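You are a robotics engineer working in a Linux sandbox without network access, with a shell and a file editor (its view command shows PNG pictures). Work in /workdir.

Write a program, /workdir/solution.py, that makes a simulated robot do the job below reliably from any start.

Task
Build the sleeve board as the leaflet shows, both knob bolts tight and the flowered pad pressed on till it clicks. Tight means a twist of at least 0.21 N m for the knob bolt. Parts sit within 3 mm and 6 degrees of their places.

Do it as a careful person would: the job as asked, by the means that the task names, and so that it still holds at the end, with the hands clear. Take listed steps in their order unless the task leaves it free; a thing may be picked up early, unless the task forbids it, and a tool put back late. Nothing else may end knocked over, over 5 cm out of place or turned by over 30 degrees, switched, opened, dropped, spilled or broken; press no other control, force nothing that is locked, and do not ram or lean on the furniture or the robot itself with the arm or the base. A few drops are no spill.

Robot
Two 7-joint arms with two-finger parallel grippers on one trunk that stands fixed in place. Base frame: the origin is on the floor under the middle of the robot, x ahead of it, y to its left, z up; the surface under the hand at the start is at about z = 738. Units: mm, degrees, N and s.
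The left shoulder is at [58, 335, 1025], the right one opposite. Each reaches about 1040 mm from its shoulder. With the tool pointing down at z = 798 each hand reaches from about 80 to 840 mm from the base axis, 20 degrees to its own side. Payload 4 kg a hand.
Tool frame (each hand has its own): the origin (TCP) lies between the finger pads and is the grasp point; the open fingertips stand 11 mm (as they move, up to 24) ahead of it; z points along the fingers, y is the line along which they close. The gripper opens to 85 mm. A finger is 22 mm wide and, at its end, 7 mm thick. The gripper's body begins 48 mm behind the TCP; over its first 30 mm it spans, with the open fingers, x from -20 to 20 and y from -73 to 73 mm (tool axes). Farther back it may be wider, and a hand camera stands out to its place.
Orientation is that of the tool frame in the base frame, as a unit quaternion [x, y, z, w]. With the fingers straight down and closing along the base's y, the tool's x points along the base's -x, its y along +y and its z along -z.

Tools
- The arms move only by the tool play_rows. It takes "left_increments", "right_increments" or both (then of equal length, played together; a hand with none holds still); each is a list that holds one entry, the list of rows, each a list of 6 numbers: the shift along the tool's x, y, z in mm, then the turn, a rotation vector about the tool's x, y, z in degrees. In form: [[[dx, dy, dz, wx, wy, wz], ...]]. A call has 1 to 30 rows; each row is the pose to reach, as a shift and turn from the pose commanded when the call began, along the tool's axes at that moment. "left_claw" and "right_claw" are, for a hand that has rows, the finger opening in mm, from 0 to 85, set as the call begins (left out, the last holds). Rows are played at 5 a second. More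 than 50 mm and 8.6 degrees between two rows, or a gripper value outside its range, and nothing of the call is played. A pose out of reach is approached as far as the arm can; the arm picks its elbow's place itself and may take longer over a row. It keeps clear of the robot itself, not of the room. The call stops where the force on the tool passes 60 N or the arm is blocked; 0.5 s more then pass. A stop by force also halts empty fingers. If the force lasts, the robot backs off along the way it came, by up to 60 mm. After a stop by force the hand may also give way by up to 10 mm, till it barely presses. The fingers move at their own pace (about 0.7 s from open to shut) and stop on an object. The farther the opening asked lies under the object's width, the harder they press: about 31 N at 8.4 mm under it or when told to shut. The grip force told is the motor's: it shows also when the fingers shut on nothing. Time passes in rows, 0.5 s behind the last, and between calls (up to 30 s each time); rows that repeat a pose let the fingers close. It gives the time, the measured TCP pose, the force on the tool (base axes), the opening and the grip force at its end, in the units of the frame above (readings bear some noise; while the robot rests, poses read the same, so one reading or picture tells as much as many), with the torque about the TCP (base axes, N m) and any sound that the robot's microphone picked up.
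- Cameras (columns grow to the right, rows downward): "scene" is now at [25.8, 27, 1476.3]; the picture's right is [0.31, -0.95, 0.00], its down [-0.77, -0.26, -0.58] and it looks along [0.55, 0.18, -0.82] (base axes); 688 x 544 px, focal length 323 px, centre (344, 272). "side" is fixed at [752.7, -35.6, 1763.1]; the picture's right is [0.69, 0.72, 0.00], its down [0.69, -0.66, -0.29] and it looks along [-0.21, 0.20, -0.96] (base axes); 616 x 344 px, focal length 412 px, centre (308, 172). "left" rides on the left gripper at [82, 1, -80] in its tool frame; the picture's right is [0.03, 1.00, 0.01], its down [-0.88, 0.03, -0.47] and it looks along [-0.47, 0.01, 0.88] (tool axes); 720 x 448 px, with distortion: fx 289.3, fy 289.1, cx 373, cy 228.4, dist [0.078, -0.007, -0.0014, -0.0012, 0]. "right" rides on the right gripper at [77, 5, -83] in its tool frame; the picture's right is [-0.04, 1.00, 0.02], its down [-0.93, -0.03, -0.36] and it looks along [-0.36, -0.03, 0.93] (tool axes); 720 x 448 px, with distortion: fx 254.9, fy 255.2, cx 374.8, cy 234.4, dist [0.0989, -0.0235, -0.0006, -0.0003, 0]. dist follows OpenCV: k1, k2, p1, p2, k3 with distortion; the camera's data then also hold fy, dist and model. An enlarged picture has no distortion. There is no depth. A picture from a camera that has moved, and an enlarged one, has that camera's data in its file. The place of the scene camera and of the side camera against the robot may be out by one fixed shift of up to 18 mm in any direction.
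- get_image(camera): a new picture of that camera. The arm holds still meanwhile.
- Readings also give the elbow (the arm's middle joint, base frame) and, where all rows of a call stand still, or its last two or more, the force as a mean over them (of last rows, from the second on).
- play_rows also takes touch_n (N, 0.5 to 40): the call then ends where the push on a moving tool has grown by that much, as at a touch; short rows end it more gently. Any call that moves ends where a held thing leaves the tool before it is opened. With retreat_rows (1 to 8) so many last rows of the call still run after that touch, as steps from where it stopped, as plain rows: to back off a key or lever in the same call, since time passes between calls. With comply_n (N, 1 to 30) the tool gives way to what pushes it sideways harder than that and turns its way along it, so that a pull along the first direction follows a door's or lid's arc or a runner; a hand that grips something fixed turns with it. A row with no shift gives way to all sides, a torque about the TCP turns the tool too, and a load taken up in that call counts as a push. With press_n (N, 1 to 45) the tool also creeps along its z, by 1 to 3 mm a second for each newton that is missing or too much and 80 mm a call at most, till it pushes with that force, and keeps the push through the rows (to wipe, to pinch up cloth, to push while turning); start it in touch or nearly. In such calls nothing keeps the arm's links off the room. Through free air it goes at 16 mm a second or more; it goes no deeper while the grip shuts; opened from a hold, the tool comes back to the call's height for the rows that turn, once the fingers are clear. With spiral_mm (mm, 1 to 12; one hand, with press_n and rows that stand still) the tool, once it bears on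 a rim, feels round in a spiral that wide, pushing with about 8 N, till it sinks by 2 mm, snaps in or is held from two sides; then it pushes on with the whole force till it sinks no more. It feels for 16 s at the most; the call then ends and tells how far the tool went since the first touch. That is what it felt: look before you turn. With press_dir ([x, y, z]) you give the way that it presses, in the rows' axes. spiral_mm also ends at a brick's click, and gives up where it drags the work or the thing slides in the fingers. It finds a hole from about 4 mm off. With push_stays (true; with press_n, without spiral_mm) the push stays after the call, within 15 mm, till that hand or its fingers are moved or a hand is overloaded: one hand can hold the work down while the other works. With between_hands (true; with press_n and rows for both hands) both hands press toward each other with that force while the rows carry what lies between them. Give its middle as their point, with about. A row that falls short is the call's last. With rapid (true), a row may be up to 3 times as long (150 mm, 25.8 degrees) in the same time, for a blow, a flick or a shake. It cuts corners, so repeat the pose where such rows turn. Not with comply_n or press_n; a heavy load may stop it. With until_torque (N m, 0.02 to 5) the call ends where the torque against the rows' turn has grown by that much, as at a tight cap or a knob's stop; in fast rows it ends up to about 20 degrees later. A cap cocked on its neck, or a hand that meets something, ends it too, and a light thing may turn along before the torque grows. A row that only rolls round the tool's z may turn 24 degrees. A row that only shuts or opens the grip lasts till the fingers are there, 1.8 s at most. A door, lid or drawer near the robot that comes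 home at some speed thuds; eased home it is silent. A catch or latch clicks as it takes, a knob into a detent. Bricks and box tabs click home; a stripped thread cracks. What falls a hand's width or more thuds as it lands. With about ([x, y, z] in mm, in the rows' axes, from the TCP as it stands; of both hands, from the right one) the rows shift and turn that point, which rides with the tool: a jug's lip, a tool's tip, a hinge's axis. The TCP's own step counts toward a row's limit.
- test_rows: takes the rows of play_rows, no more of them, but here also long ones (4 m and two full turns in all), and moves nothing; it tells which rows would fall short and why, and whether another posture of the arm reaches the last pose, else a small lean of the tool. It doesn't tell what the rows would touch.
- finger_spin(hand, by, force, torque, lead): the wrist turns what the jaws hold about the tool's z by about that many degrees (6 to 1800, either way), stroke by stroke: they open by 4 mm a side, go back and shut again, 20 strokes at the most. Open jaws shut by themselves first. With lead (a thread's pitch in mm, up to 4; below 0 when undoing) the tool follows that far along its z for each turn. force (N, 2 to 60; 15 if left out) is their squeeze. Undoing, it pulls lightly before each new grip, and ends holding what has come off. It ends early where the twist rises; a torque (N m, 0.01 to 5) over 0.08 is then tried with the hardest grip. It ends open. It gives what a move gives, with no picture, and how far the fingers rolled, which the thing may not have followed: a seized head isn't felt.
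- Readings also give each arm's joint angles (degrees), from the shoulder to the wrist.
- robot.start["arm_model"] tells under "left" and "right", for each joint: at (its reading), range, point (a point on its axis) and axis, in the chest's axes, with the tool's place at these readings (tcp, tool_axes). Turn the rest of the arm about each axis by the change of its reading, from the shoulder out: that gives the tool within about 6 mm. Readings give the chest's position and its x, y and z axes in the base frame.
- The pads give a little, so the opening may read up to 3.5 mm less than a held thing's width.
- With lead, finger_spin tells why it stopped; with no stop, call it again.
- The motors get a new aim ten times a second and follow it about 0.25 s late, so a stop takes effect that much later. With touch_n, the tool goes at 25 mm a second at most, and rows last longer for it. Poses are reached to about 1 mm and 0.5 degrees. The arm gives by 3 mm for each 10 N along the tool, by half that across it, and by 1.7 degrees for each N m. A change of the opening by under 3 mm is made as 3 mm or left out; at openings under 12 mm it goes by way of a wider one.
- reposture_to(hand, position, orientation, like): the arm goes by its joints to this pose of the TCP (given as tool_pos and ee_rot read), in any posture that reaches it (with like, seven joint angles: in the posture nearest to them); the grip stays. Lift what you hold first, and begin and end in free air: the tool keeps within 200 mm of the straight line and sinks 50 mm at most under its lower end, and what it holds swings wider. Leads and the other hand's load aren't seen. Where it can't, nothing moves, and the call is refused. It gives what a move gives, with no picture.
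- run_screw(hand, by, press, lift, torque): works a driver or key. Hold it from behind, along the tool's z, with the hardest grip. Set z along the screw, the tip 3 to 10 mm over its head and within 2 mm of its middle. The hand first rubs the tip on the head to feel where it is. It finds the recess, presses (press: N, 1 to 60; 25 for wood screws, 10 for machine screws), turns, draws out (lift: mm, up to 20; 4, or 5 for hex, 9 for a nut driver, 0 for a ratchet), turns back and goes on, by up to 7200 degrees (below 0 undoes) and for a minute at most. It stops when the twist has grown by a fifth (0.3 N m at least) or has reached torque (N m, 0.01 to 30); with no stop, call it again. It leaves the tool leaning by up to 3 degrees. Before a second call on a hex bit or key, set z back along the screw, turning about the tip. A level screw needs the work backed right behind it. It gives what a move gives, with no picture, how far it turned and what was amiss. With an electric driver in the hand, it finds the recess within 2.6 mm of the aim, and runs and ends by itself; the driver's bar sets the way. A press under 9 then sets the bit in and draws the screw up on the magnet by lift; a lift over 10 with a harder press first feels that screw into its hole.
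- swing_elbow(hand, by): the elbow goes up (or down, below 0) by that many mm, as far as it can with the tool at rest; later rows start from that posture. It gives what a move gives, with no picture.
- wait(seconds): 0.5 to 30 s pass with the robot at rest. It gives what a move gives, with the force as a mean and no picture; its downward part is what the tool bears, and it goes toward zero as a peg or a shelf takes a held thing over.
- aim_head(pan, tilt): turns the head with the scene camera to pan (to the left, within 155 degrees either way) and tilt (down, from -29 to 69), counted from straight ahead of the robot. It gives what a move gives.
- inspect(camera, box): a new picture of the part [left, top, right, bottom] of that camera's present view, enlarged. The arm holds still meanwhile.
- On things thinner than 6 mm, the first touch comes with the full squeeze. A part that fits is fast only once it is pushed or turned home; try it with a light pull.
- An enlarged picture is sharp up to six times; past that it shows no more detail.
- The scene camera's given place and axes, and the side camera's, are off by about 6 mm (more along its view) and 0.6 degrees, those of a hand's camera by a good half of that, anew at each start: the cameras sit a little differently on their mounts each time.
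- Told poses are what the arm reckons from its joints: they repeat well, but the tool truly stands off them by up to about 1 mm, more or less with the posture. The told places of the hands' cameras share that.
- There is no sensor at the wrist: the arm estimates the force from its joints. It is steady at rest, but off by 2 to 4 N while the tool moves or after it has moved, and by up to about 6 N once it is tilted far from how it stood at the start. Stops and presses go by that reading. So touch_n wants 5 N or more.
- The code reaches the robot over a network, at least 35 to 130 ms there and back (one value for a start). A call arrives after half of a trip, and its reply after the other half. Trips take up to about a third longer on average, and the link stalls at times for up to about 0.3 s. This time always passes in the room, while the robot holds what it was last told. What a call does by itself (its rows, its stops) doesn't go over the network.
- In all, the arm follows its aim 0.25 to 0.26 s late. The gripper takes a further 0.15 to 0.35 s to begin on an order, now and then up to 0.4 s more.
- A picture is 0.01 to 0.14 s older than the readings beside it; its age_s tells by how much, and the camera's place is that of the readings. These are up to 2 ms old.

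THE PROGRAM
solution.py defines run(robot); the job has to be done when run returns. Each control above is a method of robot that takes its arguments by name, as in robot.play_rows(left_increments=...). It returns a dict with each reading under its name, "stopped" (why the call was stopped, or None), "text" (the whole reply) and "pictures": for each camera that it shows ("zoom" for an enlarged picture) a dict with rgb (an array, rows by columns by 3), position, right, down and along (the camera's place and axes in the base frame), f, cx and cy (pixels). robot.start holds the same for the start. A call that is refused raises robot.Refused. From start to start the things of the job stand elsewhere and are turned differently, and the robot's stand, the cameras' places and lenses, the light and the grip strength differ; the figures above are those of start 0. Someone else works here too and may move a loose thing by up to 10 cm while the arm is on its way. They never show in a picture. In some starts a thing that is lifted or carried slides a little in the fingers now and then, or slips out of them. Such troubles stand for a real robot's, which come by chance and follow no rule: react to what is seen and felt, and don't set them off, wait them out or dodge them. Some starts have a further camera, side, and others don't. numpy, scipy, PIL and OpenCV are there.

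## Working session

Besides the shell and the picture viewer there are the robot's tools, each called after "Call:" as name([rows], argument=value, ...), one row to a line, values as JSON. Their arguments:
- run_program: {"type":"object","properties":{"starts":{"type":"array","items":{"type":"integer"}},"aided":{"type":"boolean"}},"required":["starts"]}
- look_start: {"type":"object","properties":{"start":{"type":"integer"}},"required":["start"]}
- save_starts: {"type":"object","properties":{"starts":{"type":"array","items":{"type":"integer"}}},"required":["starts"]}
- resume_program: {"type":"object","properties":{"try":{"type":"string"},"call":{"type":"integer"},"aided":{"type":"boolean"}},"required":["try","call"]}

Start 0 reads:
clock: 0.0
left_tool_pos: [495.1, 224.6, 1030.2]
left_ee_rot: [0.0, 1.0, 0.0, 0.001]
left_ft_force: [0.0, 0.0, 0.0]
left_torque: [0.0, 0.0, 0.0]
left_opening: 85.2
left_gripper_force: 0.0
left_joint angles: [-22.6, 30.9, -59.3, 83.6, 26.6, 80.4, 142.5]
left_elbow: [251.9, 418.9, 1389.1]
right_tool_pos: [522.4, -149.5, 997.6]
right_ee_rot: [0.0, 1.0, 0.0, 0.0]
right_ft_force: [0.0, 0.0, 0.0]
right_torque: [0.0, 0.0, 0.0]
right_opening: 85.2
right_gripper_force: 0.1
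right_joint angles: [-1.0, 32.7, -38.1, 78.0, 20.1, 76.0, 142.4]
right_elbow: [284.0, -340.9, 1381.0]
chest position: [-0.0, 0.2, 1024.7]
chest axes: [[1.0, -0.0003, 0.0], [0.0003, 1.0, 0.0], [0.0, 0.0, 1.0]]
head pan, tilt: [18.3, 54.7]
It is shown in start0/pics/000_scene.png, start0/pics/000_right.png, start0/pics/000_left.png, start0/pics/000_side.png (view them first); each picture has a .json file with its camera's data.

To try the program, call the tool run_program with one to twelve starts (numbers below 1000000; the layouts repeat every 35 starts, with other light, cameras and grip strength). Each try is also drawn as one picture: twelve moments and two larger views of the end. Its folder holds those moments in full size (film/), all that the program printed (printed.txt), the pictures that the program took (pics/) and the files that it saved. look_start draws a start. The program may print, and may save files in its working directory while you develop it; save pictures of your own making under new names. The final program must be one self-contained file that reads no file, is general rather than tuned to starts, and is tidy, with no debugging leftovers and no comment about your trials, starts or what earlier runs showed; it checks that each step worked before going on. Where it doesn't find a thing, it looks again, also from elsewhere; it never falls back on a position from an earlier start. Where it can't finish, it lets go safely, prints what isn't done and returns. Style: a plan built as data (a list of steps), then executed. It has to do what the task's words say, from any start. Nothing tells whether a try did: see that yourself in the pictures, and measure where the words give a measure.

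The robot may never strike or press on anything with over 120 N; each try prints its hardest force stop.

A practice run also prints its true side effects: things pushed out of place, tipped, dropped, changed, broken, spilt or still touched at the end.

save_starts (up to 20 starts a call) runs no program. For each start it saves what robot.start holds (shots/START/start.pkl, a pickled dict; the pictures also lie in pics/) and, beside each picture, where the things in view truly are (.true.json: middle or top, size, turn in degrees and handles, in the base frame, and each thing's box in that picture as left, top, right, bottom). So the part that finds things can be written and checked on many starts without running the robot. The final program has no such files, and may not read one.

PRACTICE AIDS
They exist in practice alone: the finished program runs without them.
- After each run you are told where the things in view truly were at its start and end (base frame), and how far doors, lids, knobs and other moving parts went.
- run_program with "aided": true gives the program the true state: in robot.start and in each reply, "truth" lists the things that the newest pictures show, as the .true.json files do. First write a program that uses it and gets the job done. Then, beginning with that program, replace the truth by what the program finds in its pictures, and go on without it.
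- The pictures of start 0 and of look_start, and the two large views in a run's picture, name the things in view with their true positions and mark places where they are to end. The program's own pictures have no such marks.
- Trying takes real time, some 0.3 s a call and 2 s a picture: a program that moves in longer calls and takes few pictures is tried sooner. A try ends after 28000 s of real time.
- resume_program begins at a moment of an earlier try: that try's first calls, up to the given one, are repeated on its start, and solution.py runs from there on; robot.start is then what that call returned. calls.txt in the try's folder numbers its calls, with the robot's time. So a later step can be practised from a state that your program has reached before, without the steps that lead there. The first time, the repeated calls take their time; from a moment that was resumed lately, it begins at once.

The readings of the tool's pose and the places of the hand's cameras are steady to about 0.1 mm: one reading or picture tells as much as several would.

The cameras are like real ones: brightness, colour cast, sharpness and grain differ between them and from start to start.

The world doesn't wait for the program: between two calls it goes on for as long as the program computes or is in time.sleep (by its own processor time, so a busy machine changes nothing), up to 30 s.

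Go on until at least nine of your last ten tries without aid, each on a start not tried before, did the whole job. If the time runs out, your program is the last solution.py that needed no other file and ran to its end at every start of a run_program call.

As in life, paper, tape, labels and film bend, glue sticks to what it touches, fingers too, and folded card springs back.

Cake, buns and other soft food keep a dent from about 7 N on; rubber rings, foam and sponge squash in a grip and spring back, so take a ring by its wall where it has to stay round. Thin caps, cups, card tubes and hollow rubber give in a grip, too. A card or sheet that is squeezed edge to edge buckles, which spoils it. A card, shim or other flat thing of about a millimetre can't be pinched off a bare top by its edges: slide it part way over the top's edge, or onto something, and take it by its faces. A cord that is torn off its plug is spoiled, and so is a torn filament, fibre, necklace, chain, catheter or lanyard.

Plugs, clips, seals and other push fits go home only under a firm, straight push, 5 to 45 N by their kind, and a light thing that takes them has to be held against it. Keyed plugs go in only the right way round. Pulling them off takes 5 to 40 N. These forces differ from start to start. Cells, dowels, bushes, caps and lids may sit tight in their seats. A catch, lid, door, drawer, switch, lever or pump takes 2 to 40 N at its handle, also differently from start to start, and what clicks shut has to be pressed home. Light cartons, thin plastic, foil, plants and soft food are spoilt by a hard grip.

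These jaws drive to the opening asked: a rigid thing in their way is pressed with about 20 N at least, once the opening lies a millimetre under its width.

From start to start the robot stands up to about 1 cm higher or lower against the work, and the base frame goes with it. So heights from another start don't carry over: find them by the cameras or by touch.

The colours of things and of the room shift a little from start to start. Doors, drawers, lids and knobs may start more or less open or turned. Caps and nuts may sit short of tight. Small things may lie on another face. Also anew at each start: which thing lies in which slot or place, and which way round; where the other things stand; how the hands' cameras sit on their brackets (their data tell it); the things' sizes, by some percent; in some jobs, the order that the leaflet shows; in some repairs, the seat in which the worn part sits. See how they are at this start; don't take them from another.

```bash
cd /workdir; ls -laR . | head -50; cat start0/pics/*.json
```

```text
.:
total 16
drwxr-xr-x  4 agent agent 4096 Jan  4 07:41 .
drwxr-xr-x 22 root  root  4096 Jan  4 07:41 ..
drwxr-xr-x  2 agent agent 4096 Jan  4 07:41 pics
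drwxr-xr-x  3 agent agent 4096 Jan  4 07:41 start0

./pics:
total 8
drwxr-xr-x 2 agent agent 4096 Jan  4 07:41 .
drwxr-xr-x 4 agent agent 4096 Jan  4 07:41 ..

./start0:
total 12
drwxr-xr-x 3 agent agent 4096 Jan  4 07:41 .
drwxr-xr-x 4 agent agent 4096 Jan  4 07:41 ..
drwxr-xr-x 2 agent agent 4096 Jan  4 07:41 pics

./start0/pics:
total 1824
drwxr-xr-x 2 agent agent   4096 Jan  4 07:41 .
drwxr-xr-x 3 agent agent   4096 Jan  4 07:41 ..
-rw-r--r-- 1 agent agent    275 Jan  1  1970 000_left.json
-rw-r--r-- 1 agent agent 439172 Jan  1  1970 000_left.png
-rw-r--r-- 1 agent agent    277 Jan  1  1970 000_right.json
-rw-r--r-- 1 agent agent 468872 Jan  1  1970 000_right.png
-rw-r--r-- 1 agent agent    194 Jan  1  1970 000_scene.json
-rw-r--r-- 1 agent agent 569948 Jan  1  1970 000_scene.png
-rw-r--r-- 1 agent agent    193 Jan  1  1970 000_side.json
-rw-r--r-- 1 agent agent 356212 Jan  1  1970 000_side.png
{"position": [413.0, 225.5, 1111.1], "right": [-0.0323, 0.9994, -0.0122], "down": [0.8795, 0.0342, 0.4746], "along": [0.4747, 0.0046, -0.8801], "f": 289.3, "cx": 373.0, "cy": 228.4, "fy": 289.1, "dist": [0.078, -0.007, -0.0014, -0.0012, 0], "model": "radial", "age_s": 0.041}{"position": [446.2, -144.2, 1080.0], "right": [0.0409, 0.9989, -0.0221], "down": [0.9318, -0.0302, 0.3618], "along": [0.3607, -0.0354, -0.932], "f": 254.9, "cx": 374.8, "cy": 234.4, "fy": 255.2, "dist": [0.0989, -0.0235, -0.0006, -0.0003, 0], "model": "radial", "age_s": 0.04}{"position": [25.8, 27.0, 1476.3], "right": [0.3139, -0.9495, 0.0], "down": [-0.7749, -0.2562, -0.5779], "along": [0.5487, 0.1814, -0.8161], "f": 322.8, "cx": 344.0, "cy": 272.0, "age_s": 0.039}{"position": [752.7, -35.6, 1763.1], "right": [0.6898, 0.724, 0.0], "down": [0.6918, -0.6592, -0.2947], "along": [-0.2133, 0.2033, -0.9556], "f":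 412.0, "cx": 308.0, "cy": 172.0, "age_s": 0.03}
```

View /workdir/start0/pics/000_scene.png

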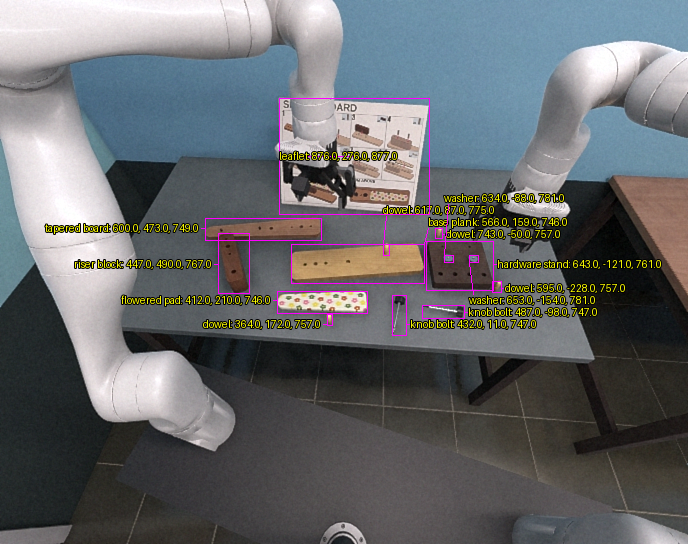

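View /workdir/start0/pics/000_right.png

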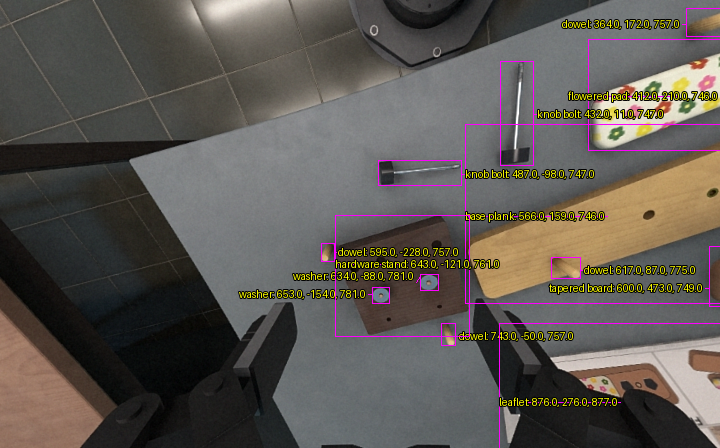

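View /workdir/start0/pics/000_left.png

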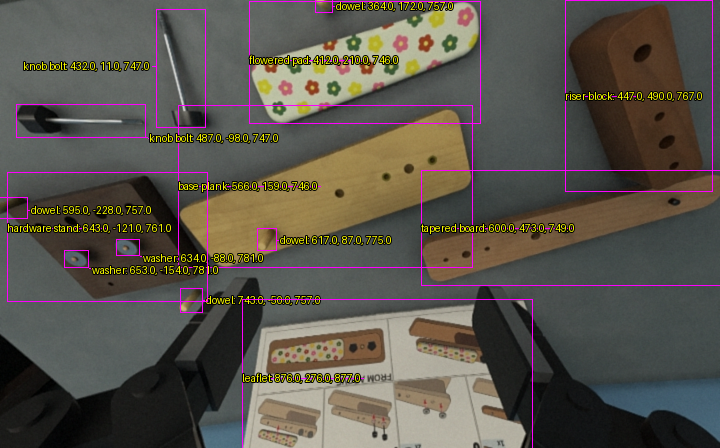

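View /workdir/start0/pics/000_side.png

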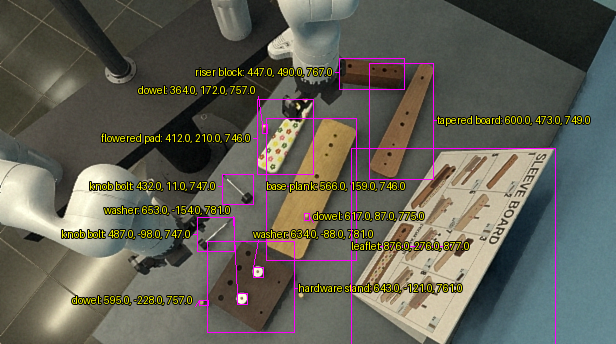

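Call:
save_starts(starts=[0,1,2,3,4,5,6,7,8,9,10,11,12,13,14,15,16,17,18,19])

```text
shots/0: start.pkl, pics/000_scene.true.json, pics/000_right.true.json, pics/000_left.true.json, pics/000_side.true.json
shots/1: start.pkl, pics/000_scene.true.json, pics/000_right.true.json, pics/000_left.true.json, pics/000_side.true.json
shots/2: start.pkl, pics/000_scene.true.json, pics/000_right.true.json, pics/000_left.true.json, pics/000_side.true.json
shots/3: start.pkl, pics/000_scene.true.json, pics/000_right.true.json, pics/000_left.true.json, pics/000_side.true.json
shots/4: start.pkl, pics/000_scene.true.json, pics/000_right.true.json, pics/000_left.true.json, pics/000_side.true.json
shots/5: start.pkl, pics/000_scene.true.json, pics/000_right.true.json, pics/000_left.true.json, pics/000_side.true.json
shots/6: start.pkl, pics/000_scene.true.json, pics/000_right.true.json, pics/000_left.true.json, pics/000_side.true.json
shots/7: start.pkl, pics/000_scene.true.json, pics/000_right.true.json, pics/000_left.true.json, pics/000_side.true.json
shots/8: start.pkl, pics/000_scene.true.json, pics/000_right.true.json, pics/000_left.true.json, pics/000_side.true.json
shots/9: start.pkl, pics/000_scene.true.json, pics/000_right.true.json, pics/000_left.true.json, pics/000_side.true.json
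shots/10: start.pkl, pics/000_scene.true.json, pics/000_right.true.json, pics/000_left.true.json, pics/000_side.true.json
shots/11: start.pkl, pics/000_scene.true.json, pics/000_right.true.json, pics/000_left.true.json, pics/000_side.true.json
shots/12: start.pkl, pics/000_scene.true.json, pics/000_right.true.json, pics/000_left.true.json, pics/000_side.true.json
shots/13: start.pkl, pics/000_scene.true.json, pics/000_right.true.json, pics/000_left.true.json, pics/000_side.true.json
shots/14: start.pkl, pics/000_scene.true.json, pics/000_right.true.json, pics/000_left.true.json, pics/000_side.true.json
shots/15: start.pkl, pics/000_scene.true.json, pics/000_right.true.json, pics/000_left.true.json, pics/000_side.true.json
shots/16: start.pkl, pics/000_scene.true.json, pics/000_right.true.json, pics/000_left.true.json, pics/000_side.true.json
shots/17: start.pkl, pics/000_scene.true.json, pics/000_right.true.json, pics/000_left.true.json, pics/000_side.true.json
shots/18: start.pkl, pics/000_scene.true.json, pics/000_right.true.json, pics/000_left.true.json, pics/000_side.true.json
shots/19: start.pkl, pics/000_scene.true.json, pics/000_right.true.json, pics/000_left.true.json, pics/000_side.true.json
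```

```bash
cd /workdir; ls -R shots | head -40; nproc; free -g; python3 -c "import cv2, scipy, numpy; print(cv2.__version__, scipy.__version__, numpy.__version__)"; pip list 2>/dev/null
```

```text
shots:
0
1
10
11
12
13
14
15
16
17
18
19
2
3
4
5
6
7
8
9

shots/0:
pics
start.pkl

shots/0/pics:
000_left.json
000_left.png
000_left.true.json
000_right.json
000_right.png
000_right.true.json
000_scene.json
000_scene.png
000_scene.true.json
000_side.json
000_side.png
000_side.true.json

2
               total        used        free      shared  buff/cache   available
Mem:               3           0           3           0           0           3
Swap:              0           0           0
4.12.0 1.16.1 2.3.5
```

```bash
cd /workdir; cat shots/0/pics/000_scene.true.json; echo; python3 -c "
import pickle
d=pickle.load(open('shots/0/start.pkl','rb'))
for k,v in d.items():
    if k=='pictures':
        for c,p in v.items(): print(c,{a:(b.shape if a=='rgb' else b) for a,b in p.items()})
    else: print(k,':',v)
"; python3 --version; python3 -c "import matplotlib" ; python3 -c "import torch"; python3 -c "import sklearn"; python3 -c "import skimage"; which gcc
```

```text
{"time_s": 0.0, "things": [{"name": "base plank", "centre": [566.0, 159.0, 746.0], "size": [376.0, 99.0, 18.0], "yaw": -67.0, "tilt": 0, "foot_top_z": [737.0, 755.0], "box": [291, 244, 424, 283]}, {"name": "riser block", "centre": [447.0, 490.0, 767.0], "size": [176.0, 44.0, 59.0], "yaw": -141.0, "tilt": 0, "foot_top_z": [738.0, 797.0], "box": [218, 233, 249, 293]}, {"name": "tapered board", "centre": [600.0, 473.0, 749.0], "size": [356.0, 73.0, 24.0], "yaw": 112.0, "tilt": 0, "foot_top_z": [737.0, 761.0], "box": [205, 218, 321, 240]}, {"name": "dowel", "centre": [743.0, -50.0, 757.0], "size": [12.0, 12.0, 40.0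], "yaw": -92.0, "tilt": 0, "foot_top_z": [737.0, 777.0], "box": [435, 228, 442, 238]}, {"name": "dowel", "centre": [364.0, 172.0, 757.0], "size": [12.0, 12.0, 40.0], "yaw": -148.0, "tilt": 0, "foot_top_z": [737.0, 777.0], "box": [327, 314, 332, 325]}, {"name": "dowel", "centre": [617.0, 87.0, 775.0], "size": [12.0, 12.0, 40.0], "yaw": 103.0, "tilt": 0, "foot_top_z": [755.0, 795.0], "box": [383, 244, 389, 255]}, {"name": "dowel", "centre": [595.0, -228.0, 757.0], "size": [12.0, 12.0, 40.0], "yaw": -29.0, "tilt": 0, "foot_top_z": [737.0, 777.0], "box": [492, 281, 501, 292]}, {"name": "washer", "centre": [634.0, -88.0, 781.0], "size": [24.0, 24.0, 3.0], "yaw": 88.0, "tilt": 0, "foot_top_z": [779.0, 782.0], "box": [444, 255, 453, 262]}, {"name": "washer", "centre": [653.0, -154.0, 781.0], "size": [24.0, 24.0, 3.0], "yaw": -77.0, "tilt": 0, "foot_top_z": [779.0, 782.0], "box": [469, 255, 478, 262]}, {"name": "flowered pad", "centre": [412.0, 210.0, 746.0], "size": [237.0, 63.0, 18.0], "yaw": 108.0, "tilt": 0, "foot_top_z": [738.0, 755.0], "box": [277, 291, 367, 313]}, {"name": "knob bolt", "centre": [432.0, 11.0, 747.0], "size": [30.0, 30.0, 105.0], "yaw": -177.0, "tilt": 82, "foot_top_z": [725.0, 769.0], "box": [392, 295, 406, 335]}, {"name": "knob bolt", "centre": [487.0, -98.0, 747.0], "size": [30.0, 30.0, 105.0], "yaw": 92.0, "tilt": 82, "foot_top_z": [725.0, 769.0], "box": [422, 305, 464, 318]}, {"name": "hardware stand", "centre": [643.0, -121.0, 761.0], "size": [158.0, 148.0, 47.0], "yaw": -74.0, "tilt": 0, "foot_top_z": [737.0, 785.0], "box": [426, 241, 493, 290]}, {"name": "leaflet", "centre": [876.0, 276.0, 877.0], "size": [440.0, 202.0, 278.0], "yaw": -79.0, "tilt": 0, "foot_top_z": [737.0, 1016.0], "box": [279, 98, 429, 214]}]}
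stopped : None
text : clock: 0.0
left_tool_pos: [495.1, 224.6, 1030.2]
left_ee_rot: [0.0, 1.0, 0.0, 0.001]
left_ft_force: [0.0, 0.0, 0.0]
left_torque: [0.0, 0.0, 0.0]
left_opening: 85.2
left_gripper_force: 0.0
left_joint angles: [-22.6, 30.9, -59.3, 83.6, 26.6, 80.4, 142.5]
left_elbow: [251.9, 418.9, 1389.1]
right_tool_pos: [522.4, -149.5, 997.6]
right_ee_rot: [0.0, 1.0, 0.0, 0.0]
right_ft_force: [0.0, 0.0, 0.0]
right_torque: [0.0, 0.0, 0.0]
right_opening: 85.2
right_gripper_force: 0.1
right_joint angles: [-1.0, 32.7, -38.1, 78.0, 20.1, 76.0, 142.4]
right_elbow: [284.0, -340.9, 1381.0]
chest position: [-0.0, 0.2, 1024.7]
chest axes: [[1.0, -0.0003, 0.0], [0.0003, 1.0, 0.0], [0.0, 0.0, 1.0]]
head pan, tilt: [18.3, 54.7]
clock : 0.0
left_tool_pos : [495.1, 224.6, 1030.2]
left_ee_rot : [0.0, 1.0, 0.0, 0.001]
left_ft_force : [0.0, 0.0, 0.0]
left_torque : [0.0, 0.0, 0.0]
left_opening : 85.2
left_gripper_force : 0.0
left_joint angles : [-22.6, 30.9, -59.3, 83.6, 26.6, 80.4, 142.5]
left_elbow : [251.9, 418.9, 1389.1]
right_tool_pos : [522.4, -149.5, 997.6]
right_ee_rot : [0.0, 1.0, 0.0, 0.0]
right_ft_force : [0.0, 0.0, 0.0]
right_torque : [0.0, 0.0, 0.0]
right_opening : 85.2
right_gripper_force : 0.1
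right_joint angles : [-1.0, 32.7, -38.1, 78.0, 20.1, 76.0, 142.4]
right_elbow : [284.0, -340.9, 1381.0]
chest position : [-0.0, 0.2, 1024.7]
chest axes : [[1.0, -0.0003, 0.0], [0.0003, 1.0, 0.0], [0.0, 0.0, 1.0]]
head pan, tilt : [18.3, 54.7]
scene {'position': array([  25.8,   27. , 1476.3]), 'right': array([ 0.3139, -0.9495,  0.    ]), 'down': array([-0.7749, -0.2562, -0.5779]), 'along': array([ 0.5487,  0.1814, -0.8161]), 'f': 322.8, 'cx': 344.0, 'cy': 272.0, 'age_s': 0.039, 'rgb': (544, 688, 3)}
right {'position': array([ 446.2, -144.2, 1080. ]), 'right': array([ 0.0409,  0.9989, -0.0221]), 'down': array([ 0.9318, -0.0302,  0.3618]), 'along': array([ 0.3607, -0.0354, -0.932 ]), 'f': 254.9, 'cx': 374.8, 'cy': 234.4, 'fy': 255.2, 'dist': array([ 0.0989, -0.0235, -0.0006, -0.0003,  0.    ]), 'model': 'radial', 'age_s': 0.04, 'rgb': (448, 720, 3)}
left {'position': array([ 413. ,  225.5, 1111.1]), 'right': array([-0.0323,  0.9994, -0.0122]), 'down': array([0.8795, 0.0342, 0.4746]), 'along': array([ 0.4747,  0.0046, -0.8801]), 'f': 289.3, 'cx': 373.0, 'cy': 228.4, 'fy': 289.1, 'dist': array([ 0.078 , -0.007 , -0.0014, -0.0012,  0.    ]), 'model': 'radial', 'age_s': 0.041, 'rgb': (448, 720, 3)}
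side {'position': array([ 752.7,  -35.6, 1763.1]), 'right': array([0.6898, 0.724 , 0.    ]), 'down': array([ 0.6918, -0.6592, -0.2947]), 'along': array([-0.2133,  0.2033, -0.9556]), 'f': 412.0, 'cx': 308.0, 'cy': 172.0, 'age_s': 0.03, 'rgb': (344, 616, 3)}
arm_model : {'left': {'at': [-22.55, 30.88, -59.31, 83.63, 26.6, 80.41, 142.45], 'range': [[-175.0, 175.0], [-126.0, 126.0], [-175.0, 175.0], [2.0, 145.0], [-175.0, 175.0], [-117.0, 117.0], [-175.0, 175.0]], 'point': [[60.0, 330.0, -128.4], [57.9, 335.0, 0.0], [155.2, 382.3, 180.6], [251.8, 418.9, 363.9], [411.8, 288.9, 332.3], [494.6, 225.2, 314.9], [494.7, 224.9, 147.4]], 'axis': [[0.0, 0.0, -1.0], [-0.3835, 0.9235, 0.0], [0.474, 0.1968, 0.8583], [0.4858, 0.7544, -0.4413], [0.7825, -0.6004, -0.165], [0.6088, 0.7933, 0.0004], [0.0014, -0.0006, -1.0]], 'slides': [False, False, False, False, False, False, False], 'tcp': [494.9, 224.8, 5.4], 'tool_axes': [[-1.0, -0.0007, -0.0014], [-0.0007, 1.0, -0.0006], [0.0014, -0.0006, -1.0]]}, 'right': {'at': [-0.95, 32.74, -38.14, 78.01, 20.14, 76.02, 142.42], 'range': [[-175.0, 175.0], [-126.0, 126.0], [-175.0, 175.0], [2.0, 145.0], [-175.0, 175.0], [-117.0, 117.0], [-175.0, 175.0]], 'point': [[60.0, -330.0, -128.4], [59.9, -335.4, 0.0], [173.6, -343.6, 177.0], [284.1, -340.5, 356.1], [441.2, -212.1, 307.9], [522.6, -149.3, 282.4], [522.6, -149.2, 114.9]], 'axis': [[0.0, 0.0, 1.0], [0.0166, 0.9999, 0.0], [-0.5407, 0.009, -0.8412], [-0.5064, 0.795, 0.334], [-0.7694, -0.5915, 0.2413], [-0.6095, 0.7928, -0.0002], [-0.0004, 0.0, 1.0]], 'slides': [False, False, False, False, False, False, False], 'tcp': [522.6, -149.2, -27.1], 'tool_axes': [[-1.0, 0.0004, -0.0004], [0.0004, 1.0, 0.0], [0.0004, 0.0, -1.0]]}}
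Python 3.13.15Traceback (most recent call last):
  File "<string>", line 1, in <module>
    import matplotlib
ModuleNotFoundError: No module named 'matplotlib'
Traceback (most recent call last):
  File "<string>", line 1, in <module>
    import torch
ModuleNotFoundError: No module named 'torch'
Traceback (most recent call last):
  File "<string>", line 1, in <module>
    import sklearn
ModuleNotFoundError: No module named 'sklearn'
Traceback (most recent call last):
  File "<string>", line 1, in <module>
    import skimage
ModuleNotFoundError: No module named 'skimage'
which: no gcc in (/usr/local/sbin:/usr/local/bin:/usr/sbin:/usr/bin:/sbin:/bin)
```

Call:
save_starts(starts=[20,21,22,23,24,25,26,27,28,29,30,31,32,33,34])

```text
shots/20: start.pkl, pics/000_scene.true.json, pics/000_right.true.json, pics/000_left.true.json, pics/000_side.true.json
shots/21: start.pkl, pics/000_scene.true.json, pics/000_right.true.json, pics/000_left.true.json, pics/000_side.true.json
shots/22: start.pkl, pics/000_scene.true.json, pics/000_right.true.json, pics/000_left.true.json, pics/000_side.true.json
shots/23: start.pkl, pics/000_scene.true.json, pics/000_right.true.json, pics/000_left.true.json, pics/000_side.true.json
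shots/24: start.pkl, pics/000_scene.true.json, pics/000_right.true.json, pics/000_left.true.json, pics/000_side.true.json
shots/25: start.pkl, pics/000_scene.true.json, pics/000_right.true.json, pics/000_left.true.json, pics/000_side.true.json
shots/26: start.pkl, pics/000_scene.true.json, pics/000_right.true.json, pics/000_left.true.json, pics/000_side.true.json
shots/27: start.pkl, pics/000_scene.true.json, pics/000_right.true.json, pics/000_left.true.json, pics/000_side.true.json
shots/28: start.pkl, pics/000_scene.true.json, pics/000_right.true.json, pics/000_left.true.json, pics/000_side.true.json
shots/29: start.pkl, pics/000_scene.true.json, pics/000_right.true.json, pics/000_left.true.json, pics/000_side.true.json
shots/30: start.pkl, pics/000_scene.true.json, pics/000_right.true.json, pics/000_left.true.json, pics/000_side.true.json
shots/31: start.pkl, pics/000_scene.true.json, pics/000_right.true.json, pics/000_left.true.json, pics/000_side.true.json
shots/32: start.pkl, pics/000_scene.true.json, pics/000_right.true.json, pics/000_left.true.json, pics/000_side.true.json
shots/33: start.pkl, pics/000_scene.true.json, pics/000_right.true.json, pics/000_left.true.json, pics/000_side.true.json
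shots/34: start.pkl, pics/000_scene.true.json, pics/000_right.true.json, pics/000_left.true.json, pics/000_side.true.json
```

```bash
cd /workdir; cat > /tmp/mont.py <<'E'
import cv2, numpy as np
for k in range(3):
    ims=[]
    for s in range(k*12,min(35,k*12+12)):
        im=cv2.imread(f'shots/{s}/pics/000_scene.png')
        im=im[60:400,100:600].copy()
        cv2.putText(im,str(s),(5,25),0,0.9,(0,255,255),2)
        ims.append(im)
    while len(ims)<12: ims.append(ims[0]*0)
    cv2.imwrite(f'/tmp/m{k}.png',np.vstack([np.hstack(ims[i*4:i*4+4]) for i in range(3)]))
E
python3 /tmp/mont.py
cat > solution.py <<'E'
import numpy as np, cv2
def run(robot):
    r=robot.play_rows(left_increments=[[[10*i,25*i,0,0,0,0] for i in range(1,11)]])
    print(r['text']); print(r.keys(), r['pictures'].keys())
    r=robot.inspect(camera='scene',box=[270,90,440,220])
    print(r['text']); print({k:(v.shape if k=='rgb' else v) for k,v in r['pictures']['zoom'].items()})
    for b in ([275,95,360,160],[350,95,435,160],[275,150,360,215],[350,150,435,215]):
        r=robot.inspect(camera='scene',box=b)
    r=robot.get_image(camera='left')
    print(r['text'])
E
```

```text
(no output)
```

Call:
run_program(starts=[0], aided=true)

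```text
start 0: the program ran to its end; ended at 3 s after 7 calls; force stops 0; side effects: none; picture: runs/003_start0/film.png
truly, at the start (base frame, mm): base plank middle [566.0, 159.0, 746.0], turned -67.0 degrees; riser block middle [447.0, 490.0, 767.0], turned -141.0 degrees; tapered board middle [600.0, 473.0, 749.0], turned 112.0 degrees; dowel middle [743.0, -50.0, 757.0], turned -92.0 degrees; dowel middle [364.0, 172.0, 757.0], turned -148.0 degrees; dowel middle [617.0, 87.0, 775.0], turned 103.0 degrees; dowel middle [595.0, -228.0, 757.0], turned -29.0 degrees; washer middle [634.0, -88.0, 781.0], turned 88.0 degrees; washer middle [653.0, -154.0, 781.0], turned -77.0 degrees; flowered pad middle [412.0, 210.0, 746.0], turned 108.0 degrees; knob bolt middle [432.0, 11.0, 747.0], turned -177.0 degrees; knob bolt middle [487.0, -98.0, 747.0], turned 92.0 degrees; hardware stand middle [643.0, -121.0, 761.0], turned -74.0 degrees; leaflet middle [876.0, 276.0, 877.0], turned -79.0 degrees
truly, at the end (base frame, mm): base plank middle [566.0, 159.0, 746.0], turned -67.0 degrees; riser block middle [447.0, 490.0, 767.0], turned -141.0 degrees; tapered board middle [600.0, 473.0, 749.0], turned 112.0 degrees; dowel middle [743.0, -50.0, 757.0], turned -92.0 degrees; dowel middle [364.0, 172.0, 757.0], turned -148.0 degrees; dowel middle [617.0, 87.0, 775.0], turned 103.0 degrees; dowel middle [595.0, -228.0, 757.0], turned -29.0 degrees; washer middle [634.0, -88.0, 781.0], turned 88.0 degrees; washer middle [653.0, -154.0, 781.0], turned -77.0 degrees; flowered pad middle [412.0, 210.0, 746.0], turned 108.0 degrees; knob bolt middle [432.0, 11.0, 747.0], turned -177.0 degrees; knob bolt middle [487.0, -98.0, 747.0], turned 92.0 degrees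; hardware stand middle [643.0, -121.0, 761.0], turned -74.0 degrees
clock: 2.6
left_tool_pos: [394.6, 474.8, 1030.5]
left_ee_rot: [0.0, 1.0, -0.002, 0.002]
left_ft_force: [-0.2, 0.2, 1.5]
left_torque: [-0.11, 0.02, -0.01]
left_opening: 85.2
left_gripper_force: 0.1
left_joint angles: [-79.0, 35.4, -90.2, 98.1, 35.5, 83.3, 164.2]
left_elbow: [94.0, 565.9, 1372.0]
right_tool_pos: [522.5, -149.6, 997.4]
right_ee_rot: [0.0, 1.0, 0.0, 0.0]
right_ft_force: [0.8, -0.7, 0.1]
right_torque: [0.13, 0.13, 0.02]
right_opening: 85.2
right_gripper_force: 0.1
right_joint angles: [-1.0, 32.7, -38.1, 78.0, 20.1, 76.0, 142.4]
right_elbow: [284.0, -340.9, 1381.0]
left joints allow a turn about the tool's z of: [40.0, -360.0]
chest position: [-0.0, 0.2, 1024.7]
chest axes: [[1.0, 0.0001, 0.0], [-0.0001, 1.0, 0.0], [0.0, 0.0, 1.0]]
head pan, tilt: [18.3, 54.7]
dict_keys(['stopped', 'text', 'clock', 'left_tool_pos', 'left_ee_rot', 'left_ft_force', 'left_torque', 'left_opening', 'left_gripper_force', 'left_joint angles', 'left_elbow', 'right_tool_pos', 'right_ee_rot', 'right_ft_force', 'right_torque', 'right_opening', 'right_gripper_force', 'right_joint angles', 'right_elbow', "left joints allow a turn about the tool's z of", 'chest position', 'chest axes', 'head pan, tilt', 'truth', 'pictures']) dict_keys([])
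4.05 times; it has an f, cx and cy of its own
{'position': array([  25.8,   27.1, 1476.3]), 'right': array([ 0.3143, -0.9493,  0.    ]), 'down': array([-0.7748, -0.2565, -0.5779]), 'along': array([ 0.5486,  0.1816, -0.8161]), 'f': 1306.3, 'cx': 299.5, 'cy': 745.5, 'age_s': 0.045, 'rgb': (544, 688, 3)}
taken
```

View /tmp/m0.png

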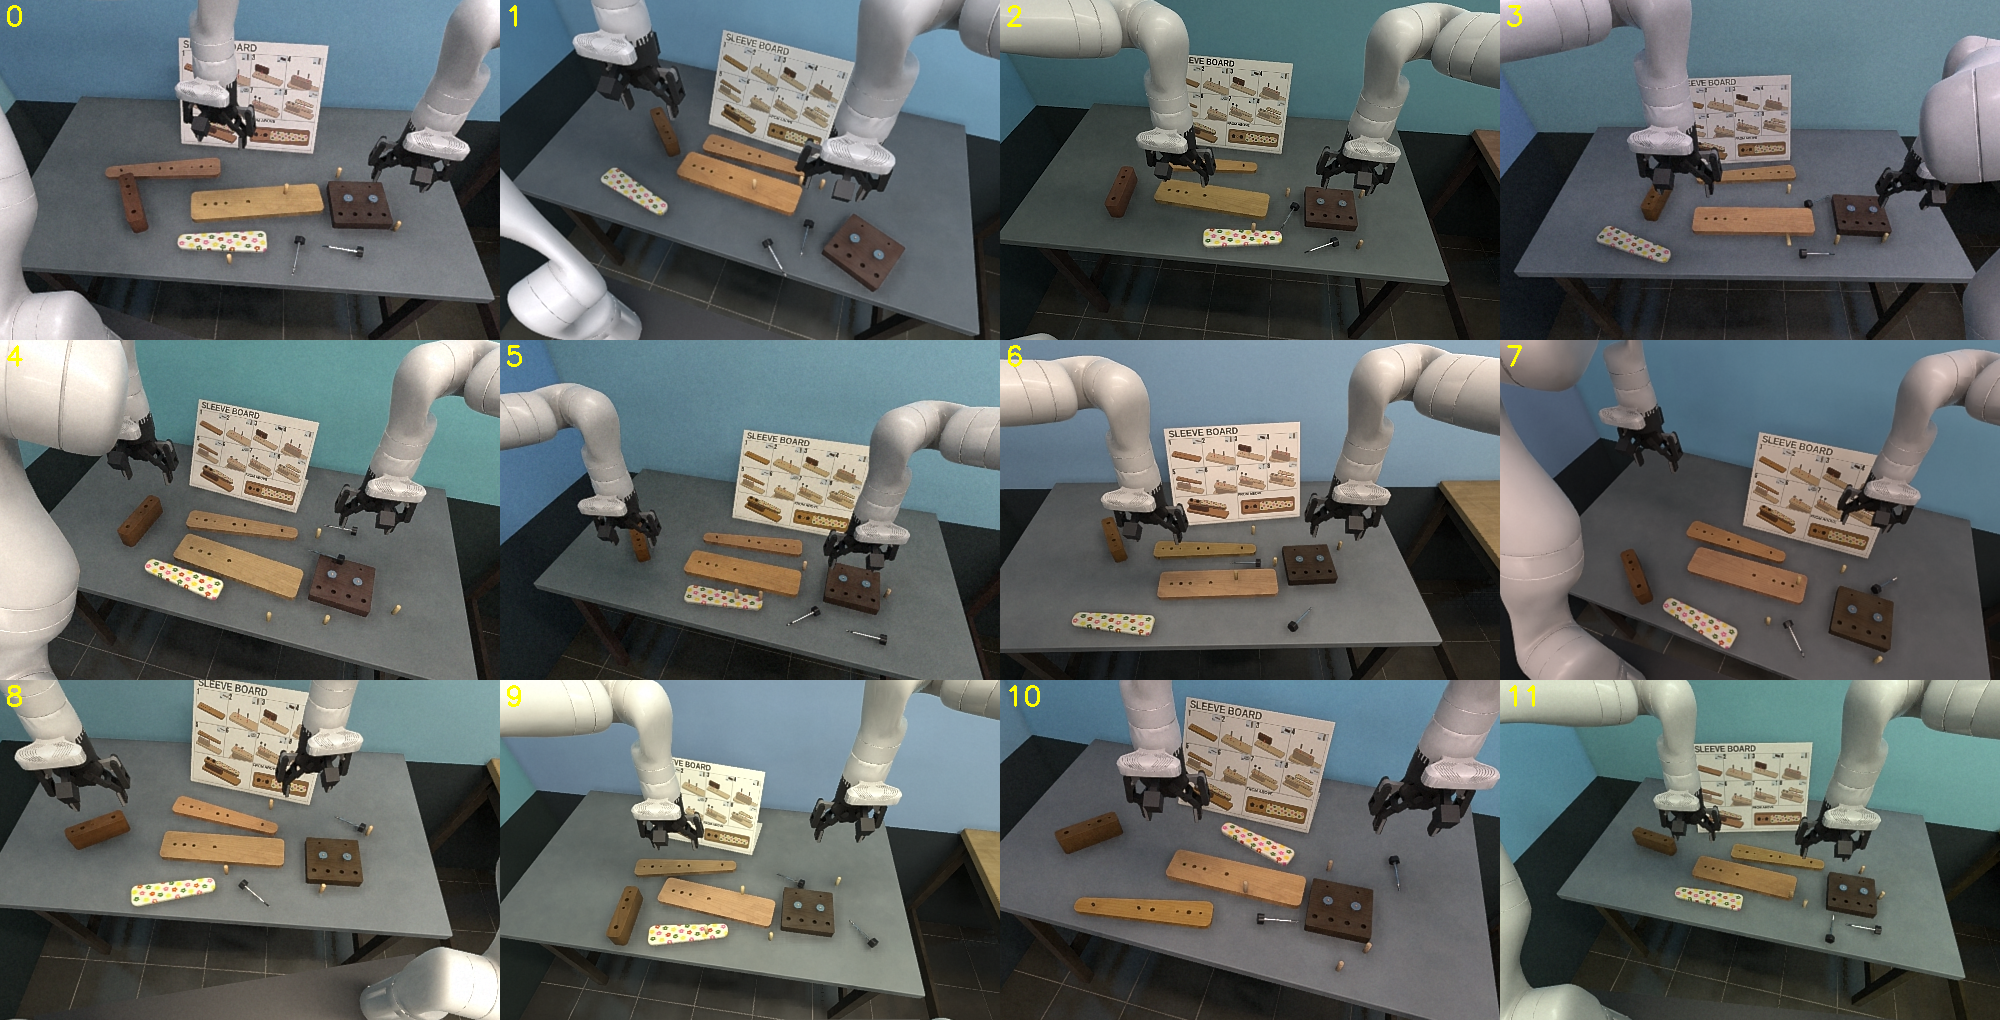

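```bash
cd /workdir; ls -R runs/003_start0; cd runs/003_start0/pics; python3 -c "
import cv2,glob,numpy as np
f=sorted(glob.glob('*zoom*.png')); print(f)
ims=[cv2.imread(x) for x in f]; print([i.shape for i in ims])
ims=[cv2.resize(i,(900,700),interpolation=cv2.INTER_CUBIC) for i in ims[1:5]]
cv2.imwrite('/tmp/a.png',np.vstack([np.hstack(ims[:2]),np.hstack(ims[2:])]))
"
```

```text
runs/003_start0:
calls.txt
film
film.png
pics
printed.txt
solution.py

runs/003_start0/film:
00_0s.png
01_0s.png
02_0s.png
03_0s.png
04_0s.png
05_0s.png
06_3s.png
07_3s.png
08_3s.png
09_3s.png
10_3s.png
11_3s.png

runs/003_start0/pics:
000_left.json
000_left.png
000_right.json
000_right.png
000_scene.json
000_scene.png
000_side.json
000_side.png
002_zoom.json
002_zoom.png
003_zoom.json
003_zoom.png
004_zoom.json
004_zoom.png
005_zoom.json
005_zoom.png
006_zoom.json
006_zoom.png
007_left.json
007_left.png
['002_zoom.png', '003_zoom.png', '004_zoom.png', '005_zoom.png', '006_zoom.png']
[(544, 688, 3), (544, 688, 3), (544, 688, 3), (544, 688, 3), (544, 688, 3)]
```

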